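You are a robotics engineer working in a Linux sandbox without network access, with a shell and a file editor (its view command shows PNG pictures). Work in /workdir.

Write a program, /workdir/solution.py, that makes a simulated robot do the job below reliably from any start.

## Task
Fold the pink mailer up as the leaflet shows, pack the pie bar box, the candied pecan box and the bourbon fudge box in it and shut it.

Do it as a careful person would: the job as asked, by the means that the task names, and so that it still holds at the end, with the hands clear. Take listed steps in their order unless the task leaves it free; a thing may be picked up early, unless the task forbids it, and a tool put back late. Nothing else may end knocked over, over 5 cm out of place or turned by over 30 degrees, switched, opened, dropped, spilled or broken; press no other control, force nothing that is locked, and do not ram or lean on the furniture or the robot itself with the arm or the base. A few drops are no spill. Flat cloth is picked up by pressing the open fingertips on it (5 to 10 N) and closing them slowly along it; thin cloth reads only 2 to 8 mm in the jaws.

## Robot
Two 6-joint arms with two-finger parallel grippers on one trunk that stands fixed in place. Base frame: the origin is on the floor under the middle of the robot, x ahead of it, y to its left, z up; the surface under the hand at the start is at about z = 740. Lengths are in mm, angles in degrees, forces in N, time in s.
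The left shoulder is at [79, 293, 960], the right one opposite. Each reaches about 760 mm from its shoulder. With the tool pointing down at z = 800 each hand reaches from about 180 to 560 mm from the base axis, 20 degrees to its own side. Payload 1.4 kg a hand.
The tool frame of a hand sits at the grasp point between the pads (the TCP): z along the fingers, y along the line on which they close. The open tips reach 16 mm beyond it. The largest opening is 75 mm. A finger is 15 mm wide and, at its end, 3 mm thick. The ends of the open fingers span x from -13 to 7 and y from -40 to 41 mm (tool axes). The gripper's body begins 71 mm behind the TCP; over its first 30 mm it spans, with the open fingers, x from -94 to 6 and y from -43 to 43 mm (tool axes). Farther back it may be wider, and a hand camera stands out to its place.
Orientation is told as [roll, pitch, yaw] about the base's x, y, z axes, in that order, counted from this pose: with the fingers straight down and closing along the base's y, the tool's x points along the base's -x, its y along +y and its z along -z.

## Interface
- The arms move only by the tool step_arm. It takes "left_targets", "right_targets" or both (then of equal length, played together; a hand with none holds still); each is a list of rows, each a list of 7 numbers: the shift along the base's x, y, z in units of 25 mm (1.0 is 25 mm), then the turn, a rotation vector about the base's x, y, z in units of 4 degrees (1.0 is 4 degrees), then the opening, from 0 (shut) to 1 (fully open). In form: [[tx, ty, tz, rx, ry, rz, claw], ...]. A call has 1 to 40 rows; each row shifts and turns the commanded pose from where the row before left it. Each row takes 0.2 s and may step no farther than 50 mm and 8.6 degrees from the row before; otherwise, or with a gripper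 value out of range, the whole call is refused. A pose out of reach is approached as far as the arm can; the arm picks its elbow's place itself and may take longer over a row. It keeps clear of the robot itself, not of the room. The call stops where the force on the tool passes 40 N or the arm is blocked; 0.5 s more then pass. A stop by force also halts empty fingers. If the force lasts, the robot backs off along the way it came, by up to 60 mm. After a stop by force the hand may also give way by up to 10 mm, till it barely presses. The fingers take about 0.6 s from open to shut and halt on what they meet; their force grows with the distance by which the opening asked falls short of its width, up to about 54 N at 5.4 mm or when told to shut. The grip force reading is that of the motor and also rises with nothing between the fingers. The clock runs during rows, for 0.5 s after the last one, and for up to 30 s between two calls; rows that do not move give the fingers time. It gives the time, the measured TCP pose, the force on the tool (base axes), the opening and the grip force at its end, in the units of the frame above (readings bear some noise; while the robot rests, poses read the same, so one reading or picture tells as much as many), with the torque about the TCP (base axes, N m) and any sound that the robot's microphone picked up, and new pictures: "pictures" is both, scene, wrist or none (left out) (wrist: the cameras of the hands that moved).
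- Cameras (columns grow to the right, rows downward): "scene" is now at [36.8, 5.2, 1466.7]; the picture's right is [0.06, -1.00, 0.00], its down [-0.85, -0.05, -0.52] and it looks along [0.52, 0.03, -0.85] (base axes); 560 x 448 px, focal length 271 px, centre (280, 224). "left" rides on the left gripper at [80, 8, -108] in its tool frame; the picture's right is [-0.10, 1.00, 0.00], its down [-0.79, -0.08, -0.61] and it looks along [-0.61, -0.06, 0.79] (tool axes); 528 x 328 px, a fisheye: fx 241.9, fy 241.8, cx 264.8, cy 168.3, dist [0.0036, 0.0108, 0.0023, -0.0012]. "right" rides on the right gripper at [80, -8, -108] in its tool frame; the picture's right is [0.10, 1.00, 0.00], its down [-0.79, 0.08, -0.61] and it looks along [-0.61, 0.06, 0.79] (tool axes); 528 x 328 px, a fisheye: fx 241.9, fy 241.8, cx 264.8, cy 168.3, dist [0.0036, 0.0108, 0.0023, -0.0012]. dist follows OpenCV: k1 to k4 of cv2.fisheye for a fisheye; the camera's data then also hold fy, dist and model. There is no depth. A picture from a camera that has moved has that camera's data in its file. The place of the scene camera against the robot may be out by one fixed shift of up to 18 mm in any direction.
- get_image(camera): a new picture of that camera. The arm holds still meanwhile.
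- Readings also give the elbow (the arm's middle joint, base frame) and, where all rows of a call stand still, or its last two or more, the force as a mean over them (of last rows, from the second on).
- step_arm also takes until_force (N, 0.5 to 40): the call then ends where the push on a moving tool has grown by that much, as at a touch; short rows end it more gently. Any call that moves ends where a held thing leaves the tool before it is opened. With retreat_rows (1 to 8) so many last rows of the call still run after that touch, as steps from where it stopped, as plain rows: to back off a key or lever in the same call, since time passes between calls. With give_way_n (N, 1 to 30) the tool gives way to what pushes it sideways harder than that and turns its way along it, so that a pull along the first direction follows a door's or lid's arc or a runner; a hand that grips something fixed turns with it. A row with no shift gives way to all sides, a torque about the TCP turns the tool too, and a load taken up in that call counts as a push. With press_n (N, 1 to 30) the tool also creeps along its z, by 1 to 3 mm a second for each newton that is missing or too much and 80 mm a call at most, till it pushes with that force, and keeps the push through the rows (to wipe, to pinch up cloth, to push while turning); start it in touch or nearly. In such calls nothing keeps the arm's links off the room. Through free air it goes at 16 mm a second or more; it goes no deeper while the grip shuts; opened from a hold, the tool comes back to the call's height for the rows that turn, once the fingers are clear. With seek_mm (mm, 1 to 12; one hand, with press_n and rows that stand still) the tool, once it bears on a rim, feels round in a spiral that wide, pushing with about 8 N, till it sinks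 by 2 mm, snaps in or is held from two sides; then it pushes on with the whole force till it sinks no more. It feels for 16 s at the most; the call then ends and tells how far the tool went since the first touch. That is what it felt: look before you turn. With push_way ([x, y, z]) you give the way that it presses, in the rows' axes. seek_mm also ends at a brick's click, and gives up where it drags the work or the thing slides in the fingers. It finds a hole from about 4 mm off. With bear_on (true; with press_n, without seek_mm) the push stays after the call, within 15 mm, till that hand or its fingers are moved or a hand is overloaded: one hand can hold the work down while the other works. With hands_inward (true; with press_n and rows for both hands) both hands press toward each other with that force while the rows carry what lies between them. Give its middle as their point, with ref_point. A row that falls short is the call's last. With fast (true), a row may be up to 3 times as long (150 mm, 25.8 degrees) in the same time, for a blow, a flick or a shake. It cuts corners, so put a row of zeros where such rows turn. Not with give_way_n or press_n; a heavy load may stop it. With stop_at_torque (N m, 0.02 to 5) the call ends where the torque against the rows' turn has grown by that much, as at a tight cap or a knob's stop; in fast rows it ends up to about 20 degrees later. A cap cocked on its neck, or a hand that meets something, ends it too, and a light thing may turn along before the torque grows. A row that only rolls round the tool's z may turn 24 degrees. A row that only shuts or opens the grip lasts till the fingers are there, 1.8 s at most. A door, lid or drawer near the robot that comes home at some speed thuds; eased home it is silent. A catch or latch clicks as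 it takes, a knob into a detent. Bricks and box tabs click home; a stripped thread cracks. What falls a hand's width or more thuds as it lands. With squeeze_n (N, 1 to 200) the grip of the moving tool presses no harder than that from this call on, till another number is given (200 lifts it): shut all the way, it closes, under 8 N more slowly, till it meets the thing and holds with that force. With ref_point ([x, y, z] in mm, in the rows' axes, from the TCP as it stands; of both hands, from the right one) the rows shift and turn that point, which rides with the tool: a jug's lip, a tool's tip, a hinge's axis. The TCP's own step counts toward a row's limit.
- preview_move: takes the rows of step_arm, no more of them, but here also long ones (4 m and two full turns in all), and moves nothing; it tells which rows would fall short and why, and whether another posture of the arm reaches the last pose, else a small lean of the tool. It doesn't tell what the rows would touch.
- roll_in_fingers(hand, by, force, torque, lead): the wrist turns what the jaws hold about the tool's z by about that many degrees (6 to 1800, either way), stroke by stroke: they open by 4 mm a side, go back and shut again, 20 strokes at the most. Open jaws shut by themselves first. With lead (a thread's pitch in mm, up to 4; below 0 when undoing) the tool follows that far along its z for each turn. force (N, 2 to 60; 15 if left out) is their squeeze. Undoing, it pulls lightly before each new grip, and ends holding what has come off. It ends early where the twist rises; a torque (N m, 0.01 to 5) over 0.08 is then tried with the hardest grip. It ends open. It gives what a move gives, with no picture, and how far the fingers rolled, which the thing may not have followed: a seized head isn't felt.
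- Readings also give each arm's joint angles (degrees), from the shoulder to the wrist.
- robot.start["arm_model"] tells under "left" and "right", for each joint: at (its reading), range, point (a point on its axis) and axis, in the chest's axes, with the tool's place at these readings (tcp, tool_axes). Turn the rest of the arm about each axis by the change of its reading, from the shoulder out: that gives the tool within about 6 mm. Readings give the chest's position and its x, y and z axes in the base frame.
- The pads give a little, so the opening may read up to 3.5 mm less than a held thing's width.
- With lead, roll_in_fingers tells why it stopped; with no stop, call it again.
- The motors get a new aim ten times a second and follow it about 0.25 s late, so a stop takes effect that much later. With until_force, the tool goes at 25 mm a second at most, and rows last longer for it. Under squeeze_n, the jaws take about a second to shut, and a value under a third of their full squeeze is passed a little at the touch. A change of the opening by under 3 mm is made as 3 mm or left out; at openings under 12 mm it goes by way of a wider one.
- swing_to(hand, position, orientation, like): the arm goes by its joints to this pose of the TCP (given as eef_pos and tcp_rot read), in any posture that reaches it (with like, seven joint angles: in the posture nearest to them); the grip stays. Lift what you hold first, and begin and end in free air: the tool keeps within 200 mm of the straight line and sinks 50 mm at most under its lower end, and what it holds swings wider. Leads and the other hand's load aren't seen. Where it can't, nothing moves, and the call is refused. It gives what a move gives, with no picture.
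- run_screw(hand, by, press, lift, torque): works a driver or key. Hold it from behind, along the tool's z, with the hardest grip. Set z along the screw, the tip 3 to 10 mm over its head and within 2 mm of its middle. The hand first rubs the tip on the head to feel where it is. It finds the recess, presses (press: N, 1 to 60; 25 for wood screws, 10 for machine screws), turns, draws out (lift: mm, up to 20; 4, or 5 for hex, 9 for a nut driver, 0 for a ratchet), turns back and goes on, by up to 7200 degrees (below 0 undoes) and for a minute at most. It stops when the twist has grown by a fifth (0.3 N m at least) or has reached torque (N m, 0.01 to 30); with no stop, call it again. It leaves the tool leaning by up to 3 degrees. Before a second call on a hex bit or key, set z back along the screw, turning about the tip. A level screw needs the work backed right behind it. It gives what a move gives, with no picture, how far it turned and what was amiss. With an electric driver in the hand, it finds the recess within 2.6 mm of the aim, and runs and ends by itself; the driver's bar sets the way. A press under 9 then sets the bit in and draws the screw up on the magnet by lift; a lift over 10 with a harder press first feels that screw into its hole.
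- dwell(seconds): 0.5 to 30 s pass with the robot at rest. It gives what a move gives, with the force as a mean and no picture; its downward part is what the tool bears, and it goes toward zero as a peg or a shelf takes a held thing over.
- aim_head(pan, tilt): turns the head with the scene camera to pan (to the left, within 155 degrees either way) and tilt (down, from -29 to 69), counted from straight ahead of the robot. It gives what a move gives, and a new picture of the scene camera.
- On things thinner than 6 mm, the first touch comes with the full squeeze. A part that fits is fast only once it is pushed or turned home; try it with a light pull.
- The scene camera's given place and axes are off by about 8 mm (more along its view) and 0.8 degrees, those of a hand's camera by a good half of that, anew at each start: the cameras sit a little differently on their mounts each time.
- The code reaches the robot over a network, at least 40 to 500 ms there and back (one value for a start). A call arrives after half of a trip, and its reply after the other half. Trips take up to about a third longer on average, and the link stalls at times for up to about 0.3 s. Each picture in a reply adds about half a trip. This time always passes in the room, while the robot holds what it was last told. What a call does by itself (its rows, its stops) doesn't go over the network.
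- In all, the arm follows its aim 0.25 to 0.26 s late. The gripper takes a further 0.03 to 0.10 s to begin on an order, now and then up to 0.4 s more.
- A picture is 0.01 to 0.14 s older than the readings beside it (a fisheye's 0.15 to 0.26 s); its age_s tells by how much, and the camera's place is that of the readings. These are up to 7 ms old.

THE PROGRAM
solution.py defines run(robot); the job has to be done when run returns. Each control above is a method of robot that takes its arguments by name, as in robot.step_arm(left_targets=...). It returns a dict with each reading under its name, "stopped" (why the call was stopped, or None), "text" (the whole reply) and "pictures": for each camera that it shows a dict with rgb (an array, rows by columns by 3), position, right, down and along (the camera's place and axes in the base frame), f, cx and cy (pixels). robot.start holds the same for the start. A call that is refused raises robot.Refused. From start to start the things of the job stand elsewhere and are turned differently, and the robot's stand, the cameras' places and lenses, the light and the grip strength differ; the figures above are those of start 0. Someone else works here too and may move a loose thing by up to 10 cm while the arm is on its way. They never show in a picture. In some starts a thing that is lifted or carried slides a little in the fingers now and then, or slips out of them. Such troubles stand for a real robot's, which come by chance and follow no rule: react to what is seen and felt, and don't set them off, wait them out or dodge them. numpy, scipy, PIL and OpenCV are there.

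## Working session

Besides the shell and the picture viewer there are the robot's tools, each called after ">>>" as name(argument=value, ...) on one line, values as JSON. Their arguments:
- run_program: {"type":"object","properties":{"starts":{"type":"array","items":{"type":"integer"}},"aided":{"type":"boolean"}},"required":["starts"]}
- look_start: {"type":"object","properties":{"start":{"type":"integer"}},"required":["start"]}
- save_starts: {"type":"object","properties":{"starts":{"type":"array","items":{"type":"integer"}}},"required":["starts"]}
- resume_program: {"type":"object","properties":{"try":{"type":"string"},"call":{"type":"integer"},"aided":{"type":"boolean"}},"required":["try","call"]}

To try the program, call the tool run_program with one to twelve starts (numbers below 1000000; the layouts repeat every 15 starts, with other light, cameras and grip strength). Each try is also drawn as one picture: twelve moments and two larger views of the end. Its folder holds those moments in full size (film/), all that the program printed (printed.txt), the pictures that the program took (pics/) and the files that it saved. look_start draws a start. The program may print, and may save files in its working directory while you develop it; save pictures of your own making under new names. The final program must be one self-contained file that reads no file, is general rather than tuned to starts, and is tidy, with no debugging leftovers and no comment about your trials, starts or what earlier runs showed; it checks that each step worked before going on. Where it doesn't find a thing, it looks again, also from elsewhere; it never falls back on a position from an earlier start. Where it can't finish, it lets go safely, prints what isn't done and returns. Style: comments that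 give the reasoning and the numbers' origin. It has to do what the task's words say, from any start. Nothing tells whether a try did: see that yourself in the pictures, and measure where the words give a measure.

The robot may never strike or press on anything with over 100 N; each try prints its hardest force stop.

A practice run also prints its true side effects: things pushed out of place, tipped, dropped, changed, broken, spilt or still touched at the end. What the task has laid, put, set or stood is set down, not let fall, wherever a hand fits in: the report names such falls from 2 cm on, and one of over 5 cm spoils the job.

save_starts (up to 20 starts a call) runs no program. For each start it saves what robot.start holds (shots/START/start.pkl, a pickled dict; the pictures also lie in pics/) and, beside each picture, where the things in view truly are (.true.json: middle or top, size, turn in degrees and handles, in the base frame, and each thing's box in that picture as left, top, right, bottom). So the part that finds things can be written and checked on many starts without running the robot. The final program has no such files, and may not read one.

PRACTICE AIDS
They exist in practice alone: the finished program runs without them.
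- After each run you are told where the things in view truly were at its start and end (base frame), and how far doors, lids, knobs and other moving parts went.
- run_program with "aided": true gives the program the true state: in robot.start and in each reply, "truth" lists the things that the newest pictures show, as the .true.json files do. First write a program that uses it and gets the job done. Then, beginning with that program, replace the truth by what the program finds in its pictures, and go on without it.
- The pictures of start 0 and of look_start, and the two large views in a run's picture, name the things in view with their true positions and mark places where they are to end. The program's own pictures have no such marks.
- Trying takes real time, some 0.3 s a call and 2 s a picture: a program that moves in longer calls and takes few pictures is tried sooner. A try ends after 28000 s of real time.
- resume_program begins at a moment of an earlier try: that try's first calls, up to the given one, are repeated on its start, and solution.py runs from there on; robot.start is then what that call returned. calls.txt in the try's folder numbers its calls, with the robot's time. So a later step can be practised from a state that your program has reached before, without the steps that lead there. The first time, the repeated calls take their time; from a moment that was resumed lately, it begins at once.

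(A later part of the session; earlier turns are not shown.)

```bash
cd /workdir && ls && cat mk && wc -l dev/*.py && cat dev/core.py
```

```text
dev
m.py
mk
pics
runs
shots
solution.py
start0
tmp
#!/bin/bash
# mk eN START [RUN CALL]
cd /workdir; f=$1; shift; cat dev/core.py dev/ops.py dev/$f.py > solution.py
[ -n "$3" ] && python3 dev/res.py $2 $3 >> solution.py
python3 dev/dry.py "$@" 2>&1 | grep -vE '^[0-9]+ ' | cut -c1-240
   38 dev/ana.py
  183 dev/core.py
   90 dev/dry.py
   15 dev/e1.py
   12 dev/e10.py
   13 dev/e11.py
    4 dev/e12.py
   23 dev/e2.py
   18 dev/e3.py
   24 dev/e4.py
   32 dev/e5.py
   12 dev/e6.py
   21 dev/e7.py
   22 dev/e8.py
   19 dev/e9.py
   38 dev/kin.py
   68 dev/lib0.py
  113 dev/ops.py
   16 dev/res.py
  761 total
import numpy as np, cv2, pickle
from scipy.spatial.transform import Rotation as Rot
np.set_printoptions(precision=1, suppress=True, linewidth=200)
def V(*a): return np.array(a, float)
def unit(v): return np.asarray(v, float) / np.linalg.norm(v)
def rv(v): return cv2.Rodrigues(np.radians(np.asarray(v, float)))[0]
def torv(R): return np.degrees(Rot.from_matrix(R).as_rotvec())
def cos(a): return np.cos(np.radians(a))
def sin(a): return np.sin(np.radians(a))
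R0 = np.diag([-1., 1., -1.]); UP = V(0, 0, 1)
def rpy(r, p, y): return Rot.from_euler('xyz', [r, p, y], degrees=True).as_matrix() @ R0
def torpy(R): return Rot.from_matrix(R @ R0).as_euler('xyz', degrees=True)
SIDE = {'left': 1, 'right': -1}; HAND = {1: 'left', -1: 'right'}
TIP = V(1, 0, 16); TABLE = 740.; CARD = 2.6
KQ = V(300, 350, 400, 13, 15, 9)

def _panels():
    P = {'base': (None, None, None, [(-64, -103), (64, -103), (64, 103), (-64, 103)]),
         'fw': ('base', (-64, 0), (-1, 0), [(-64, -100), (-64, 100), (-127, 100), (-127, 12), (-119, 7), (-117, 0), (-119, -7), (-127, -12), (-127, -100)]),
         'bw': ('base', (64, 0), (1, 0), [(64, -100), (127, -100), (127, 100), (64, 100)]),
         'lid': ('bw', (127, 0), (1, 0), [(127, -93), (251, -93), (251, 93), (127, 93)]),
         'tuck': ('lid', (251, 0), (1, 0), [(251, -87), (290, -87), (303, -78), (308, -62), (308, 62), (303, 78), (290, 87), (251, 87)])}
    for s, n in ((1, 'L'), (-1, 'R')):
        m = lambda pts: [(x, s * y) for x, y in pts]
        ear = [(66, 100), (125, 100), (122, 133), (110, 158), (66, 158)]
        P[n + 'fe'] = ('fw', (0, s * 100), (0, s), m([(-x, y) for x, y in ear]))
        P[n + 'be'] = ('bw', (0, s * 100), (0, s), m(ear))
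        P[n + 'wing'] = ('lid', (0, s * 92), (0, s), m([(128, 92), (248, 92), (227, 146), (190, 146), (175, 142), (155, 130), (138, 113)]))
        P[n + 'out'] = ('base', (0, s * 103), (0, s), m([(-64, 103), (64, 103), (64, 166), (-64, 166)]))
        P[n + 'top'] = (n + 'out', (0, s * 166), (0, s), m([(-62, 166), (62, 166), (62, 173), (-62, 173)]))
        P[n + 'in'] = (n + 'top', (0, s * 173), (0, s), m([(-60, 173), (60, 173), (58, 233), (-58, 233)]))
    return P
PANELS = _panels()
class Box:
    def __init__(s, x=0, y=0, yaw=0):
        s.pose = V(x, y, yaw); s.ang = {k: 0. for k in PANELS if k != 'base'}
    @property
    def Z(s): return rv([0, 0, s.pose[2]])
    def W(s, *p): return V(s.pose[0], s.pose[1], TABLE) + s.Z @ V(*p).reshape(3)
    def local(s, p): return s.Z.T @ (p - s.W(0, 0, 0))
    def frames(s, ang=None):
        ang = {**s.ang, **(ang or {})}; T = {}
        for k, (par, h, d, _) in PANELS.items():
            if par is None: T[k] = (np.eye(3), V(0, 0, CARD / 2)); continue
            R, t = T[par]; Q = rv(V(d[1], -d[0], 0) * ang[k]); h = V(*h, 0)
            T[k] = (R @ Q, t + R @ (h - Q @ h))
        return T
    def at(s, k, x, y, z=0., **ang):
        R, t = s.frames(ang)[k]; return R @ V(x, y, z) + t

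class Arm:
    def __init__(s, start, h):
        m = start['arm_model'][h]; use = [i for i, r in enumerate(m['range']) if r[1] > r[0]]
        s.use = use
        C = np.array(start['chest axes'], float).T; o = np.array(start['chest position'], float)
        s.q0 = np.array(m['at'])[use]; s.lim = np.array(m['range'])[use]
        s.pt = np.array(m['point'])[use] @ C.T + o
        s.ax = np.array(m['axis'])[use] @ C.T; s.ax /= np.linalg.norm(s.ax, axis=1, keepdims=True)
        s.p0 = C @ m['tcp'] + o; s.R0 = Rot.from_matrix(C @ np.array(m['tool_axes']).T).as_matrix()
    def fk(s, q):
        R = np.eye(3); t = np.zeros(3); pts = []; axs = []
        for a, p, d in zip(s.ax, s.pt, np.radians(q - s.q0)):
            pts.append(R @ p + t); axs.append(R @ a)
            Q = cv2.Rodrigues(a * d)[0]
            t = t + R @ (p - Q @ p); R = R @ Q
        return R @ s.p0 + t, R @ s.R0, np.array(pts), np.array(axs)
    def ik(s, p, R, q):
        q = np.array(q, float)
        for _ in range(40):
            pp, RR, pts, axs = s.fk(q)
            e = np.r_[p - pp, 200 * cv2.Rodrigues(R @ RR.T)[0].ravel()]
            if np.linalg.norm(e) < .05: break
            J = np.vstack([np.cross(axs, pp - pts).T, 200 * axs.T])
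            d = np.degrees(np.linalg.solve(J.T @ J + 25 * np.eye(6), J.T @ e))
            q = np.clip(q + d * min(1, 20 / abs(d).max()), s.lim[:, 0], s.lim[:, 1])
        return q, np.linalg.norm(e)

class Way:
    """tip point p (base frame), tool axes R, opening w (mm), finger f (0: between), force F on the work"""
    def __init__(s, p, R, w=0., f=0, F=(0, 0, 0), ang=None):
        s.p = np.array(p, float); s.R = R; s.w = w; s.f = f; s.F = np.array(F, float); s.ang = ang or {}
    def tcp(s): return s.p - s.R @ (TIP + V(0, s.f * s.w / 2, 0))
    def but(s, d=(0, 0, 0), **kw):
        o = Way(s.p + d, s.R, s.w, s.f, s.F); o.__dict__.update(kw); o.F = np.array(o.F, float); return o

SHORT = {'lid': 'lid', 'tuck flap': 'tuck', 'front wall': 'fw', 'back wall': 'bw'}
for sd in ('left', 'right'):
    for a, b_ in (('inner wall', 'in'), ('wall top', 'top'), ('outer wall', 'out'), ('lid wing', 'wing'), ('back ear', 'be'), ('front ear', 'fe')): SHORT[sd + ' ' + a] = sd[0].upper() + b_
RESUME = None
class Halt(Exception): pass
class Bot:
    def __init__(s, robot):
        s.robot = robot; s.r = robot.start; s.log = []; s.n = 0; s.T = {}; s.box = Box(); s.nom = 0; s.dry = type(robot).__name__ == 'Fake'
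        s.arm = {h: Arm(robot.start, h) for h in SIDE}
        s.cmd = {h: [s.pos(h), s.rot(h), float(np.clip(s.r[h + '_width'], 0, 75))] for h in SIDE}
        s.note(s.r, True)
        if RESUME:
            s.n = RESUME['n']
            if not s.dry: s.cmd = {h: [V(*c[0]), np.array(c[1]), c[2]] for h, c in RESUME['cmd'].items()}
            s.box.ang.update(RESUME['ang']); s.box.pose = V(*RESUME['pose']); s.T.update(RESUME['T'])
        if s.dry: robot.bot = s
    def note(s, r, first=False):
        if s.dry and not first: return
        for t in r.get('truth', []):
            s.T[t['name']] = t
            if t['name'] == 'pink mailer': s.box.pose = V(*t['centre'][:2], (t['yaw'] + 270) % 360 - 180)
            if 'now' in t: s.box.ang[SHORT[t['name'][12:]]] = t['now']
    def expect(s, pose=None, **ang):
        if s.dry:
            s.box.ang.update(ang)
            if pose is not None: s.box.pose = V(*pose)
    def pos(s, h): return np.array(s.r[h + '_eef_pos'], float)
    def rot(s, h): return rpy(*s.r[h + '_tcp_rot'])
    def F(s, h): return np.array(s.r[h + '_ft_force'], float)
    def q(s, h): return np.array(s.r[h + '_joint angles'], float)[s.arm[h].use]
    def tip(s, h, f=0): return s.pos(h) + s.rot(h) @ (TIP + V(0, f * s.r[h + '_width'] / 2, 0))
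    def here(s, h): return Way(s.tip(h), s.rot(h), s.cmd[h][2])
    def way(s, p, R, w=0., f=0, F=(0, 0, 0), **ang):
        return Way(s.box.W(p), rv([0, 0, s.box.pose[2] - s.nom]) @ R, w, f, s.box.Z @ V(*F), ang)
    def tr(s):
        o = ''
        for t in s.r.get('truth', []):
            if t['name'] == 'pink mailer': o += f"M{t['centre'][0]:.0f},{t['centre'][1]:.0f},{t['yaw']+90:.0f}" + (f",t{t['tilt']}" if t['tilt'] else '') + ' '
        return o + ' '.join(sorted(f"{SHORT[t['name'][12:]]}={t['now']:.0f}" for t in s.r.get('truth', []) if 'now' in t and abs(t['now']) > 1.5))
    def show(s, tag, hands):
        o = f"{s.n} {tag} "
        f = lambda v: ','.join(f'{x:.0f}' for x in v)
        if not s.dry:
            for h in hands: o += f"{h[0]}[{f(s.box.local(s.tip(h)))}]F[{f(s.F(h))}] "
            o += s.tr()
        print(o, *[l[:130] for l in s.r['text'].split('\n') if ' hand' in l or 'sound' in l or 'heard' in l or 'click' in l])
    def command(s, h, w, q):
        A = s.arm[h]; p, R = w.tcp(), w.R
        if not w.F.any() or s.dry: return p, R, q
        q, e = A.ik(p, R, q)
        p1, R1, pts, axs = A.fk(q)
        tau = np.cross(axs, (w.p - pts) / 1000) @ w.F
        p2, R2, _, _ = A.fk(q + np.degrees(tau / KQ))
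        return p + p2 - p1, R2 @ R1.T @ R, q
    def go(s, tag='', step=25, ang=6, hold=0, quiet=False, may_stop=False, **kw):
        tg = {h: (t if isinstance(t, list) else [t]) for h in SIDE if (t := kw.pop(h, None)) is not None}
        kw = {a: v for a, v in kw.items() if v is not None}; s.tag = tag
        angs = []; rows = {h: [] for h in tg}; q = {h: s.q(h) for h in tg}
        for k in range(max(len(t) for t in tg.values())):
            N = 1; d = {}
            for h, ts in tg.items():
                w = ts[min(k, len(ts) - 1)]
                p, R, q[h] = s.command(h, w, q[h])
                d[h] = (p - s.cmd[h][0], torv(R @ s.cmd[h][1].T), s.cmd[h][2], w.w)
                N = max(N, int(np.ceil(np.linalg.norm(d[h][0]) / step)), int(np.ceil(np.linalg.norm(d[h][1]) / ang)))
                s.cmd[h] = [p, R, w.w]
            new = {n: v for ts in tg.values() for n, v in ts[min(k, len(ts) - 1)].ang.items()}; old = {**s.box.ang, **(angs[-1] if angs else {})}
            angs += [{**old, **{n: old[n] + (v - old[n]) * (i + 1) / N for n, v in new.items()}} for i in range(N)]
            for h, (a, b, g0, g) in d.items():
                rows[h] += [list(map(float, np.r_[a / N / 25, b / N / 4, np.clip((g0 + (g - g0) * (i + 1) / N) / 75, 0, 1)])) for i in range(N)]
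        for h in rows: rows[h] += [[0, 0, 0, 0, 0, 0, float(s.cmd[h][2] / 75)]] * hold
        N = len(rows[h])
        for k in range(0, N, 40):
            kk = dict(kw)
            if s.dry: kk['angs'] = angs[k:k + 40]
            if k + 40 < N: kk.pop('pictures', None)
            s.r = s.robot.step_arm(**{h + '_targets': v[k:k + 40] for h, v in rows.items()}, **kk); s.n += 1
            if s.r['stopped'] or 'out of reach' in s.r['text']: break
        s.note(s.r)
        bad = s.r['stopped'] or 'out of reach' in s.r['text']
        if bad or not quiet: s.show(tag, tg)
        if bad:
            for h in tg: s.cmd[h][:2] = s.pos(h), s.rot(h)
        s.keep(s.r, tag)
        if bad and not may_stop: raise Halt(tag)
        return not bad
    def pic(s, cam, tag=''):
        r = s.robot.get_image(camera=cam); s.n += 1; s.keep(r, tag); s.note(r); return r
    def keep(s, r, tag):
        d = dict(r); d['n'] = s.n; d['tag'] = tag; d['cmd'] = {h: list(c) for h, c in s.cmd.items()}; s.log.append(d)
    def save(s):
        if not s.dry: pickle.dump(s.log, open('log.pkl', 'wb'))

def run(robot):
    b = Bot(robot)
    try: job(b)
    except Halt as e: print('HALT', e)
    finally: b.save()
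```

```bash
cd /workdir && cat dev/ops.py dev/e12.py dev/res.py m.py
```

```text
def lean(s, tilt, fwd=0, yaw=0):
    """tool of hand s leaning out to its own side by tilt, pointing ahead by fwd; yaw>0 turns it inward"""
    return rv([-s * tilt, -fwd, 0]) @ rv([0, 0, -s * yaw]) @ R0
def wrap(a): return (a + 180) % 360 - 180
def both(f): return {HAND[s]: f(s) for s in (1, -1)}

EDGE = 275
SPOTS = [(x, s * y) for x, y in ((-92, 128), (92, 128), (207, 120), (280, 45), (0, 205), (0, 135), (-95, 55), (190, 45)) for s in (1, -1)]
def drag_tool(s, p): return lean(s, 8 + max(0, 100 - s * p[1]) / 8, np.interp(p[0], [400, 600], [0, 25]))
def plan_stroke(b, goal):
    p0 = b.box.pose; C = V(50, 0, 0); c0, c1 = b.box.W(C), Box(*goal).W(C); full = wrap(goal[2] - p0[2]) * 1.12
    T = np.linspace(0, 1, 9); best = (-1e9,)
    for turn in {np.clip(full, -m, m) for m in (75, 55, 35, 15)}:
        path = np.array([[c0 + t * (c1 - c0) + rv([0, 0, t * turn]) @ (b.box.W(*p, CARD) - c0) for t in T] for p in SPOTS])
        ok = {s: (path[..., 0].min(1) > max(EDGE + 10, 280)) & (np.linalg.norm(path[..., :2] - (60, s * 300), axis=2).max(1) < 560) & (path[..., 0].max(1) < 580) for s in (1, -1)}
        for i in np.flatnonzero(ok[1]):
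            for j in np.flatnonzero(ok[-1]):
                d = path[i] - path[j]; span = np.linalg.norm(d[0])
                score = abs(turn) + min(span, 400) / 3 + d[:, 1].min() / 20
                if d[:, 1].min() > 160 and score > best[0]: best = (score, {1: path[i], -1: path[j]}, turn)
    return best[1], (*(c1 - rv([0, 0, p0[2] + best[2] / 1.12]) @ C)[:2], p0[2] + best[2] / 1.12)
def drag(b, goal, N=6):
    for stroke in range(7):
        if np.linalg.norm(b.box.pose[:2] - goal[:2]) < 18 and abs(wrap(b.box.pose[2] - goal[2])) < 5: return
        P, end = plan_stroke(b, goal)
        W = lambda s, k, F=(0, 0, 0): Way(P[s][k], drag_tool(s, P[s][k]), F=F)
        b.go('over', quiet=True, **both(lambda s: [W(s, 0).but(25 * UP)]))
        b.go('press', step=10, hold=1, quiet=True, **both(lambda s: W(s, 0, -N * UP)))
        b.blind = 1
        b.go('drag', step=14, hold=1, quiet=True, **both(lambda s: [W(s, k, N * (.5 * unit(P[s][k] - P[s][k - 1]) - UP)) for k in range(1, 9)]))
        b.expect(end)
        b.go('up', step=12, pictures='scene', **both(lambda s: [Way(b.tip(HAND[s]) + z * UP, W(s, 8).R) for z in (3, 35)]))
        b.blind = 0
    raise Halt('drag')

def hold(b, s, x, y, R, N=16, w=0):
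    h = HAND[s]
    b.go('hold over', quiet=True, **{h: b.way((x, y, 25), R, w)})
    b.go('hold touch', step=10, hold=1, quiet=True, **{h: b.way((x, y, CARD), R, w, F=(0, 0, -3))})
    p = b.box.local(b.tip(h))
    b.go('hold', step=8, **{h: b.way((p[0], p[1], CARD), R, w, F=(0, 0, -N))})

class Arc:
    def __init__(s, c, o, n=UP): s.c, s.o, s.n = V(*c), V(*o), V(*n)
    def d(s, t): return s.o * cos(t) + s.n * sin(t)
    def m(s, t): return s.n * cos(t) - s.o * sin(t)
    def at(s, t, r, back=0): return s.c + r * s.d(t) - back * s.m(t)

def catch(b, s, A, r, R, N):
    """outer finger of hand s pushes the flap's edge with N; returns the arc through the fingertip"""
    h = HAND[s]; e = A.at(0, r); o = A.o; w = 44; f = s
    b.go('edge over', quiet=True, **{h: b.way(e + 11 * o + 15 * UP, R, w, f)})
    b.go('edge touch', step=6, hold=1, **{h: b.way(e + 11 * o, R, w, f, F=(0, 0, -7))})
    z0 = b.tip(h, f)[2] + .15 * b.F(h)[2] - TABLE if not b.dry else 0
    e = e + z0 * UP
    b.go('edge push', step=5, hold=1, **{h: [b.way(e - 4 * o, R, w, f, F=-5 * o - 10 * UP), b.way(e - 5 * o, R, w, f, F=-N * o - 16 * UP)]})
    off = (b.box.local(b.tip(h, f)) - e) @ o
    if not b.dry: print('   z0 %.1f off %.1f dz %.1f' % (z0, off, b.tip(h, f)[2] - TABLE - z0))
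    if abs(off + 6) > 12: raise Halt('no catch')
    return Arc(A.c + o * off + z0 * UP, o)

def prise(b, s, name, A0, r, top=45, P=18, N=4.5, fwd=10, k=1):
    """first pass: friction lift of a flat flap"""
    h = HAND[s]; R = rv([0, 0, 10 * s]) @ lean(s, 9, fwd); b.touching = (name,)
    for attempt in range(4):
        A = catch(b, s, A0, r, R, P)
        W = lambda t: b.way(A.at(t, r), R, 44, s, F=-A.d(t) * P + A.m(t) * N * min(1, t / 11), **{name: t})
        for T, step in (((0, 7, 14), 2.5 * k), ((22, 30), 4 * k), ((top,), 6 * k)):
            b.go('prise', step=step, **{h: [W(t) for t in T]})
            slip = np.linalg.norm(b.tip(h, s) - W(T[-1]).p) > 18
            if slip: break
        t = T[-1]
        b.go('prise off', step=12, pictures='wrist', **{h: [b.way(A.at(t, r + 5) + 5 * UP, R, 44, s), b.way(A.at(t, r + 25) + 5 * UP, R, 44, s, **{name: .55 * (t - 8)})]})
        if b.box.ang[name] + b.box.ang['lid'] * (name == 'bw') > 5: return
    raise Halt('prise')

def via(b, s, *ways, **kw): b.go('via', quiet=True, **{HAND[s]: list(ways)}, **kw)
def rise(b, s, dz=40): return Way(b.tip(HAND[s]) + dz * UP, b.rot(HAND[s]), b.cmd[HAND[s]][2])
def unload(b, s): return Way(b.tip(HAND[s]) + 3 * UP, b.rot(HAND[s]), b.cmd[HAND[s]][2])

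def prise_front(b):
    b.go('', quiet=True, left=b.way((-140, -35, 40), lean(1, 10, 10), 44, 1), right=b.way((10, 0, 40), lean(-1, 30, 5)))
    hold(b, -1, 10, -5, lean(-1, 30, 5), 20)
    prise(b, 1, 'fw', Arc((-64, -35, 0), (-1, 0, 0)), 63)
    via(b, -1, unload(b, -1), rise(b, -1))

def fold_back(b):
    RH = lean(1, 42, 8)
    b.go('', quiet=True, right=b.way((320, 0, 40), lean(-1, 10, 10), 44, -1), left=b.way((-10, 0, 50), RH))
    hold(b, 1, -5, 0, RH, 16)
    prise(b, -1, 'bw', Arc((64, 0, 0), (1, 0, 0)), 244, top=42, P=9, N=1.4, k=2.5)
    b.touching = ('tuck', 'lid', 'bw')
    A = Arc((64, -15, 1), (1, 0, 0))
    R = lambda t: rv([0, 0, np.interp(t, [90, 130], [-18, 0])]) @ lean(-1, np.interp(t, [10, 60, 80, 150], [60, 70, 62, 15]), np.interp(t, [90, 150], [0, 12]))
    def W(t, N=1): r = np.interp(t, [58, 82], [220, 88]); return b.way(A.at(t, r, 4), R(t), F=N * (A.m(t) * 300 / r - A.d(t) * np.interp(t, [105, 125, 150], [0, 1.5, 1])), bw=t)
    via(b, -1, b.way((345, -15, 90), R(0)), b.way((335, -15, 14), R(0)), b.way((283, -15, 14), R(0)))
    for T in ((12, 24, 36, 47, 58), (64, 70, 76, 82), (94, 106, 117, 128)):
        b.go(f'crank{T[-1]}', right=[W(t) for t in T], step=14, hold=1, pictures='both')
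    via(b, 1, unload(b, 1), b.way((-120, 0, 100), RH), b.way((-200, 0, 120), lean(1, 30, 5)), pictures='scene')
    b.go(f'crank', right=[W(t) for t in (136, 144, 152)], step=10, hold=2, pictures='both')
    b.go(f'back', right=[W(t, 0) for t in (140, 125, 110, 95, 82)] + [W(82, 0).but(b.box.Z @ V(40, 0, 0))], step=15, hold=1, pictures='both')

def fold_front(b):
    RH = lean(-1, 2, 28)
    via(b, -1, b.way((170, -100, 150), lean(-1, 20, 20)), b.way((150, -150, 230), lean(-1, 10, 20)), b.way((20, -120, 200), RH), b.way((15, -65, 80), RH))
    hold(b, -1, 15, -65, RH, 16)
    b.touching = ('fw',); Y = 50
    A = Arc((-64, Y, 1), (-1, 0, 0))
    R = lambda t: lean(1, np.interp(t, [30, 90, 150], [52, 32, 25]), 12)
    def W(t, N=1): return b.way(A.at(t, 45, 2), R(t), 24, 1, F=A.m(t) * 6 * N, fw=t)
    via(b, 1, b.way((-150, Y, 40), R(0), 24, 1), b.way((-142, Y, 3), R(0), 24, 1), b.way((-116, Y, 3), R(0), 24, 1))
    b.go(f'crank', left=[W(t) for t in np.linspace(20, 152, 9)], step=12, hold=2, pictures='both')
    b.go(f'back', left=[W(t, 0) for t in (140, 120, 100, 80)] + [W(80, 0).but(45 * UP)], step=15, hold=1, pictures='both')
def job(b):
    b.go('aside', left=Way((330, 280, 880), lean(1, 15)), right=Way((330, -280, 880), lean(-1, 15)), pictures='scene')
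    drag(b, V(400, 30, -90)); b.nom = -90
    prise_front(b); fold_back(b); fold_front(b)
# prints the RESUME literal for RUN CALL
import sys, glob, pickle, numpy as np
ns = {}; exec(open('dev/core.py').read(), ns)
L = pickle.load(open(glob.glob(f'runs/{int(sys.argv[1]):03d}_*')[0] + '/log.pkl', 'rb'))
T = {}; R = {'ang': {}}
for l in open(glob.glob(f'runs/{int(sys.argv[1]):03d}_*')[0] + '/solution.py'):
    if l.startswith('RESUME = {'): R = eval(l[9:]); T = R['T']
for r in L:
    if r['n'] > int(sys.argv[2]): break
    for t in r.get('truth', []):
        if t['name'] == 'pink mailer': R['pose'] = [*t['centre'][:2], (t['yaw'] + 270) % 360 - 180]
        elif 'now' in t: R['ang'][ns['SHORT'][t['name'][12:]]] = t['now']
        elif not t['name'].startswith('pink'): T[t['name']] = t
    if 'cmd' in r: R['cmd'] = {h: [np.array(c[0]).tolist(), np.array(c[1]).tolist(), float(c[2])] for h, c in r['cmd'].items()}
R['n'] = int(sys.argv[2]); R['T'] = T
print('RESUME =', R)
#!/usr/bin/env python3
# usage: m.py RUN 12r 13l 14-20s ... [c=3] [f=1.0] [crop=x0,y0,x1,y1]   (numbers: calls in log.pkl)
import sys,glob,pickle,cv2,numpy as np
d=glob.glob(f'/workdir/runs/{int(sys.argv[1]):03d}_*')[0]; cols=3; f=1.; crop=None; out='a'; P=[]
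L=pickle.load(open(d+'/log.pkl','rb'))
def dec(p):
    im=p['rgb']
    return cv2.imdecode(im,1) if im.ndim==1 else im[:,:,::-1].copy()
for a in sys.argv[2:]:
    if a.startswith('c='): cols=int(a[2:])
    elif a.startswith('f='): f=float(a[2:])
    elif a.startswith('o='): out=a[2:]
    elif a.startswith('crop='): crop=list(map(int,a[5:].split(',')))
    else:
        num=a.rstrip('rls'); lo,hi=(map(int,num.split('-')) if '-' in num else (int(num),)*2)
        for i,r in enumerate(L):
            n=r.get('n',i+1)
            for ch in a[len(num):]:
                cam={'r':'right','l':'left','s':'scene'}[ch]
                if lo<=n<=hi and cam in (r.get('pictures') or {}): P.append((f"{n}{ch} {r.get('tag','')}",dec(r['pictures'][cam])))
ims=[]
for name,im in P:
    if im.shape[0]==328: im=cv2.rotate(im,cv2.ROTATE_180)
    else:
        c=crop or (140,110,420,330); im=im[c[1]:c[3],c[0]:c[2]]
    s=528*f/im.shape[1]; im=cv2.resize(im,None,fx=s,fy=s,interpolation=cv2.INTER_CUBIC if s>1 else cv2.INTER_AREA)
    cv2.putText(im,name,(4,16),0,.55,(0,255,255),2); ims.append(im)
rows=[]; W=ims[0].shape[1]
for k in range(0,len(ims),cols):
    r=ims[k:k+cols]; H=max(i.shape[0] for i in r); row=np.zeros((H,W*cols,3),np.uint8)
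    for j,i in enumerate(r): row[:i.shape[0],j*W:j*W+min(W,i.shape[1])]=i[:,:W]
    rows.append(row)
cv2.imwrite(f'/workdir/tmp/{out}.png',np.vstack(rows))
```

```bash
cd /workdir && cat dev/dry.py dev/ana.py; ls runs | tail -30
```

```text
# dry run: python3 dev/dry.py START [log.pkl call]  -- ideal arms, reports reach, arm-arm, plate and card clearance
import sys, pickle, numpy as np, cv2
from scipy.spatial import cKDTree
ns = {}; exec(open('solution.py').read(), ns)
V, rv, rpy, torpy, Arm, PANELS = (ns[k] for k in 'V rv rpy torpy Arm PANELS'.split())
def boxpts(lo, hi, st=8):
    g = np.stack(np.meshgrid(*[np.linspace(a, b, max(2, int((b - a) / st) + 1)) for a, b in zip(lo, hi)], indexing='ij'), -1).reshape(-1, 3)
    return g[((g == lo) | (g == hi)).any(1)]
def cyl(a, b, r, st=9):
    a, b = V(*a), V(*b); d = (b - a) / np.linalg.norm(b - a); e = np.cross(d, [.3, .5, .8]); e /= np.linalg.norm(e); f = np.cross(d, e)
    t = np.linspace(0, 2 * np.pi, int(2 * np.pi * r / st), endpoint=False)
    ring = r * (np.cos(t)[:, None] * e + np.sin(t)[:, None] * f)
    return np.vstack([p + ring for p in np.linspace(a, b, max(2, int(np.linalg.norm(b - a) / st)))])
def finger(d0, d1):
    o = []
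    for d in np.arange(d0, d1, 3.5):
        th = np.interp(d, [0, 25, 50, 70], [2, 12, 25, 27]); x0 = np.interp(d, [0, 50, 68], [-5, -55, -94])
        o += [(x, y, 16 - d) for x in np.linspace(x0, 8, int((8 - x0) / 4) + 2) for y in (0, th)] + [(x, y, 16 - d) for x in (x0, 8) for y in np.linspace(0, th, int(th / 4) + 2)]
    return np.array(o)
FT, FM = finger(0, 18), finger(18, 70); CAR = boxpts((-94, 0, -66), (10, 27, -54), 5)
BODY = np.vstack([boxpts((-94, -43, -86), (10, 43, -56), 5), cyl((-44, 0, -86), (-44, 0, -190), 30, 5)])
def parts(h, A, q, w):
    p, R, pts, axs = A.fk(q); cy = 8 if h == 'left' else -8
    two = lambda P: np.vstack([P + (0, w / 2, 0), P * (1, -1, 1) - (0, w / 2, 0)])
    o = {'tip': two(FT), 'finger': two(FM), 'body': np.vstack([two(CAR), BODY]), 'cam': np.vstack([boxpts((70, cy - 14, -136), (102, cy + 14, -106), 5), cyl((-14, 0, -124), (75, cy, -122), 5, 5)])}
    o = {k: v @ R.T + p for k, v in o.items()}
    a = axs[4] * np.sign(axs[4] @ (pts[4] - pts[3])); c = pts[4] - a * ((pts[4] - pts[3]) @ a)
    o['wrist'] = np.vstack([cyl(c + 35 * a, c + 100 * a, 32), cyl(pts[3] - 40 * axs[3], pts[3] + 40 * axs[3], 36), cyl(pts[3], c + 50 * a, 25)])
    o['arm'] = cyl(pts[2], pts[3], 38, 14)
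    return o
def panel_dist(box, P):
    out = {}; L = (P - box.W(0, 0, 0)) @ box.Z
    for k, (R, t) in box.frames().items():
        Q = (L - t) @ R; near = abs(Q[:, 2]) < 12
        if not near.any(): continue
        Q = Q[near]; poly = np.array(PANELS[k][3], float); a = poly; b = np.roll(poly, -1, 0); e = b - a
        u = np.clip(((Q[:, None, :2] - a) * e).sum(-1) / (e * e).sum(-1), 0, 1); d = np.linalg.norm(Q[:, None, :2] - a - u[..., None] * e, axis=-1).min(1)
        y = Q[:, None, 1]; cr = ((a[:, 1] > y) != (b[:, 1] > y)) & (Q[:, None, 0] < a[:, 0] + (y - a[:, 1]) / (e[:, 1] + 1e-9) * e[:, 0])
        d[cr.sum(1) % 2 == 1] = 0; out[k] = np.hypot(d, Q[:, 2]).min()
    return out
class Fake:
    dry = True
    class Refused(Exception): pass
    def __init__(s, st):
        s.start = st; s.r = dict(st); s.A = {h: Arm(st, h) for h in ('left', 'right')}; s.t = 0
        s.c = {h: [V(*st[h + '_eef_pos']), rpy(*st[h + '_tcp_rot']), np.array(st[h + '_joint angles'])[s.A[h].use], st[h + '_width']] for h in s.A}
    def step_arm(s, **kw):
        rows = {h: kw[h + '_targets'] for h in s.A if h + '_targets' in kw}; msg = {}
        def rep(k, v, i):
            if k not in msg or v < msg[k][0]: msg[k] = (v, i)
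        n = len(next(iter(rows.values()))); s.t += .2 * n + .8
        for i in range(n):
            if i < len(kw.get('angs', [])): s.bot.box.ang.update(kw['angs'][i])
            for h, r in rows.items():
                c = s.c[h]; r = np.array(r[i]); assert np.linalg.norm(r[:3]) <= 2 and np.linalg.norm(r[3:6]) <= 2.15
                c[0] = c[0] + 25 * r[:3]; c[1] = rv(4 * r[3:6]) @ c[1]; c[3] = 75 * r[6]; c[2], e = s.A[h].ik(c[0], c[1], c[2])
                if e > 1: rep(h[0] + ' REACH', -e, f'{i} q={c[2].round()}')
                m = np.minimum(c[2] - s.A[h].lim[:, 0], s.A[h].lim[:, 1] - c[2]) - V(0, 0, 15, 0, 0, 0)
                if m.min() < 5: rep(f'{h[0]} lim{m.argmin()}', m.min(), i)
            P = {h: parts(h, s.A[h], s.c[h][2], s.c[h][3]) for h in s.A}
            al = {h: np.vstack(list(P[h].values()))[::3] for h in P}
            d = cKDTree(al['left']).query(al['right'], distance_upper_bound=40)[0].min()
            if d < 30: rep('ARMS', d, i)
            for h in s.A:
                Q = al[h]; d = np.linalg.norm(np.maximum(0, np.c_[Q[:, 0] - 160, abs(Q[:, 1]) - 400, abs(Q[:, 2] - 870) - 25]), axis=1).min()
                if d < 20: rep(h[0] + ' PLATE', d, i)
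                for k, Q in P[h].items():
                    if k != 'tip':
                        if k != 'finger' and Q[:, 2].min() < 750: rep(f'{h[0]} {k}-table', Q[:, 2].min() - 740, i)
                    if hasattr(s.bot, 'box') and not getattr(s.bot, 'blind', 0):
                        for pn, d in panel_dist(s.bot.box, Q).items():
                            if d < (3 if k in ('tip', 'finger') else 8) and not (k == 'tip' and (Q[:, 2].min() < 747 or pn in getattr(s.bot, 'touching', ()))): rep(f'{h[0]} {k}-{pn}', d, i)
        if msg: print('  !', s.bot.n + 1, s.bot.tag, '; '.join(f'{k} {v:.0f}@{i}' for k, (v, i) in msg.items()), f'/{n}')
        r = dict(s.r); r['text'] = ''; r['stopped'] = None
        for h in s.A:
            p, R, q, w = s.c[h]; r[h + '_eef_pos'] = p; r[h + '_tcp_rot'] = torpy(R); r[h + '_width'] = w; r[h + '_joint angles'] = np.insert(q, 2, 0); r[h + '_ft_force'] = V(0, 0, 0)
        s.r = r; return r
    def get_image(s, camera): return {'pictures': {}}
    def dwell(s, seconds): return s.r
    def aim_head(s, **k): return s.r
if __name__ == '__main__':
    import json
    st = pickle.load(open(f'shots/{sys.argv[1]}/start.pkl', 'rb'))
    st['truth'] = json.load(open(f'shots/{sys.argv[1]}/pics/000_scene.true.json'))['things']
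    if len(sys.argv) > 2:
        import glob
        for r in pickle.load(open(glob.glob(f'runs/{int(sys.argv[2]):03d}_*')[0] + '/log.pkl', 'rb')):
            if r['n'] <= int(sys.argv[3]) and 'left_eef_pos' in r:
                tr = {t['name']: t for t in st['truth'] + r.get('truth', [])}; st.update(r); st['truth'] = list(tr.values())
    f = Fake(st); ns['run'](f); print('time', round(f.t))
import numpy as np, cv2, json, pickle
def load(path):
    c=json.load(open(path+'.json')); c['rgb']=cv2.imread(path+'.png')[:,:,::-1].copy(); return c
def proj(c,P):
    d=np.asarray(P,float)-np.array(c['position']); x=d@np.array(c['right']); y=d@np.array(c['down']); z=d@np.array(c['along'])
    if c.get('model')=='fisheye':
        r=np.hypot(x,y)+1e-9; t=np.arctan2(r,z); k=c['dist']; td=t*(1+k[0]*t**2+k[1]*t**4+k[2]*t**6+k[3]*t**8)
        return np.stack([c['cx']+c['f']*td*x/r, c['cy']+c['fy']*td*y/r],-1)
    return np.stack([c['cx']+c['f']*x/z,c['cy']+c['f']*y/z],-1)
def ray(c,uv):
    uv=np.asarray(uv,float); x=(uv[...,0]-c['cx'])/c['f']; y=(uv[...,1]-c['cy'])/c.get('fy',c['f']); z=np.ones_like(x)
    if c.get('model')=='fisheye':
        td=np.hypot(x,y)+1e-9; t=td.copy(); k=c['dist']
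        for _ in range(8): t=td/(1+k[0]*t**2+k[1]*t**4+k[2]*t**6+k[3]*t**8)
        x,y,z=x/td*np.sin(t),y/td*np.sin(t),np.cos(t)
    d=x[...,None]*np.array(c['right'])+y[...,None]*np.array(c['down'])+z[...,None]*np.array(c['along'])
    return d/np.linalg.norm(d,axis=-1,keepdims=True)
def ortho(c,centre,yaw,ur=(-270,270),vr=(-170,350),res=0.5,z=743):
    u,v=np.meshgrid(np.arange(ur[0],ur[1],res),np.arange(vr[1],vr[0],-res)); a=np.radians(yaw)
    P=np.stack([centre[0]+u*np.cos(a)-v*np.sin(a),centre[1]+u*np.sin(a)+v*np.cos(a),np.full_like(u,z)],-1)
    m=proj(c,P).astype(np.float32)
    return cv2.remap(np.ascontiguousarray(c['rgb'][:,:,::-1]),m[...,0],m[...,1],cv2.INTER_CUBIC)
def mont(paths, out='/workdir/tmp/a.png', cols=3, f=1.0, crop=None):
    ims=[]
    for p in paths:
        im=cv2.imread(p)
        if im is None: print('missing',p); continue
        if im.shape[0]==328: im=cv2.rotate(im,cv2.ROTATE_180)
        elif crop is not None: im=im[crop[1]:crop[3],crop[0]:crop[2]]
        s=528*f/im.shape[1]; im=cv2.resize(im,None,fx=s,fy=s,interpolation=cv2.INTER_CUBIC if s>1 else cv2.INTER_AREA)
        cv2.putText(im,p.split('/')[-1][:-4],(4,16),0,.55,(0,255,255),2); ims.append(im)
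    rows=[]
    for k in range(0,len(ims),cols):
        r=ims[k:k+cols]; H=max(i.shape[0] for i in r); W=ims[0].shape[1]
        row=np.zeros((H,W*cols,3),np.uint8)
        for j,i in enumerate(r): row[:i.shape[0],j*W:j*W+min(W,i.shape[1])]=i[:,:W]
        rows.append(row)
    cv2.imwrite(out,np.vstack(rows))
002_start0
003_start10
004_start10
005_start10
006_start10
007_start10
008_start3
009_start3
010_start3
011_start10
012_start10
013_start10
014_start10
015_start10
016_start10
017_start10
018_start10
019_start10
020_start10
021_start10
022_start10
023_start10
024_start10
025_start10
```

View /workdir/start0/pics/000_scene.png

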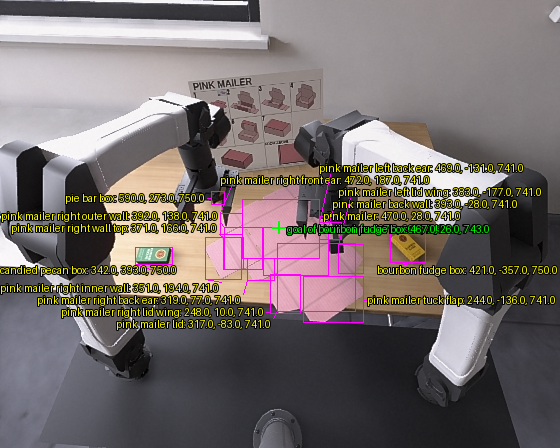

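```bash
cd /workdir && sed -i 's/(94, 106, 117, 128))/(92, 102, 112, 122))/; s/for t in (136, 144, 152)\]/for t in (132, 142, 152)]/' dev/ops.py && ./mk e12 10
```

```text
  ! 29 prise r tip-tuck 0@3 /11
  ! 30 prise r tip-tuck 0@6 /8
  ! 31 prise r tip-tuck 0@0 /4
  ! 34 crank58 r finger-tuck 0@7 /18
  ! 40 via r PLATE 18@23 /24
  ! 41 hold over r PLATE 15@0 /3
  ! 42 hold touch r PLATE 15@0 /4
  ! 45 crank l finger-fw 0@2 /20
time 106
```

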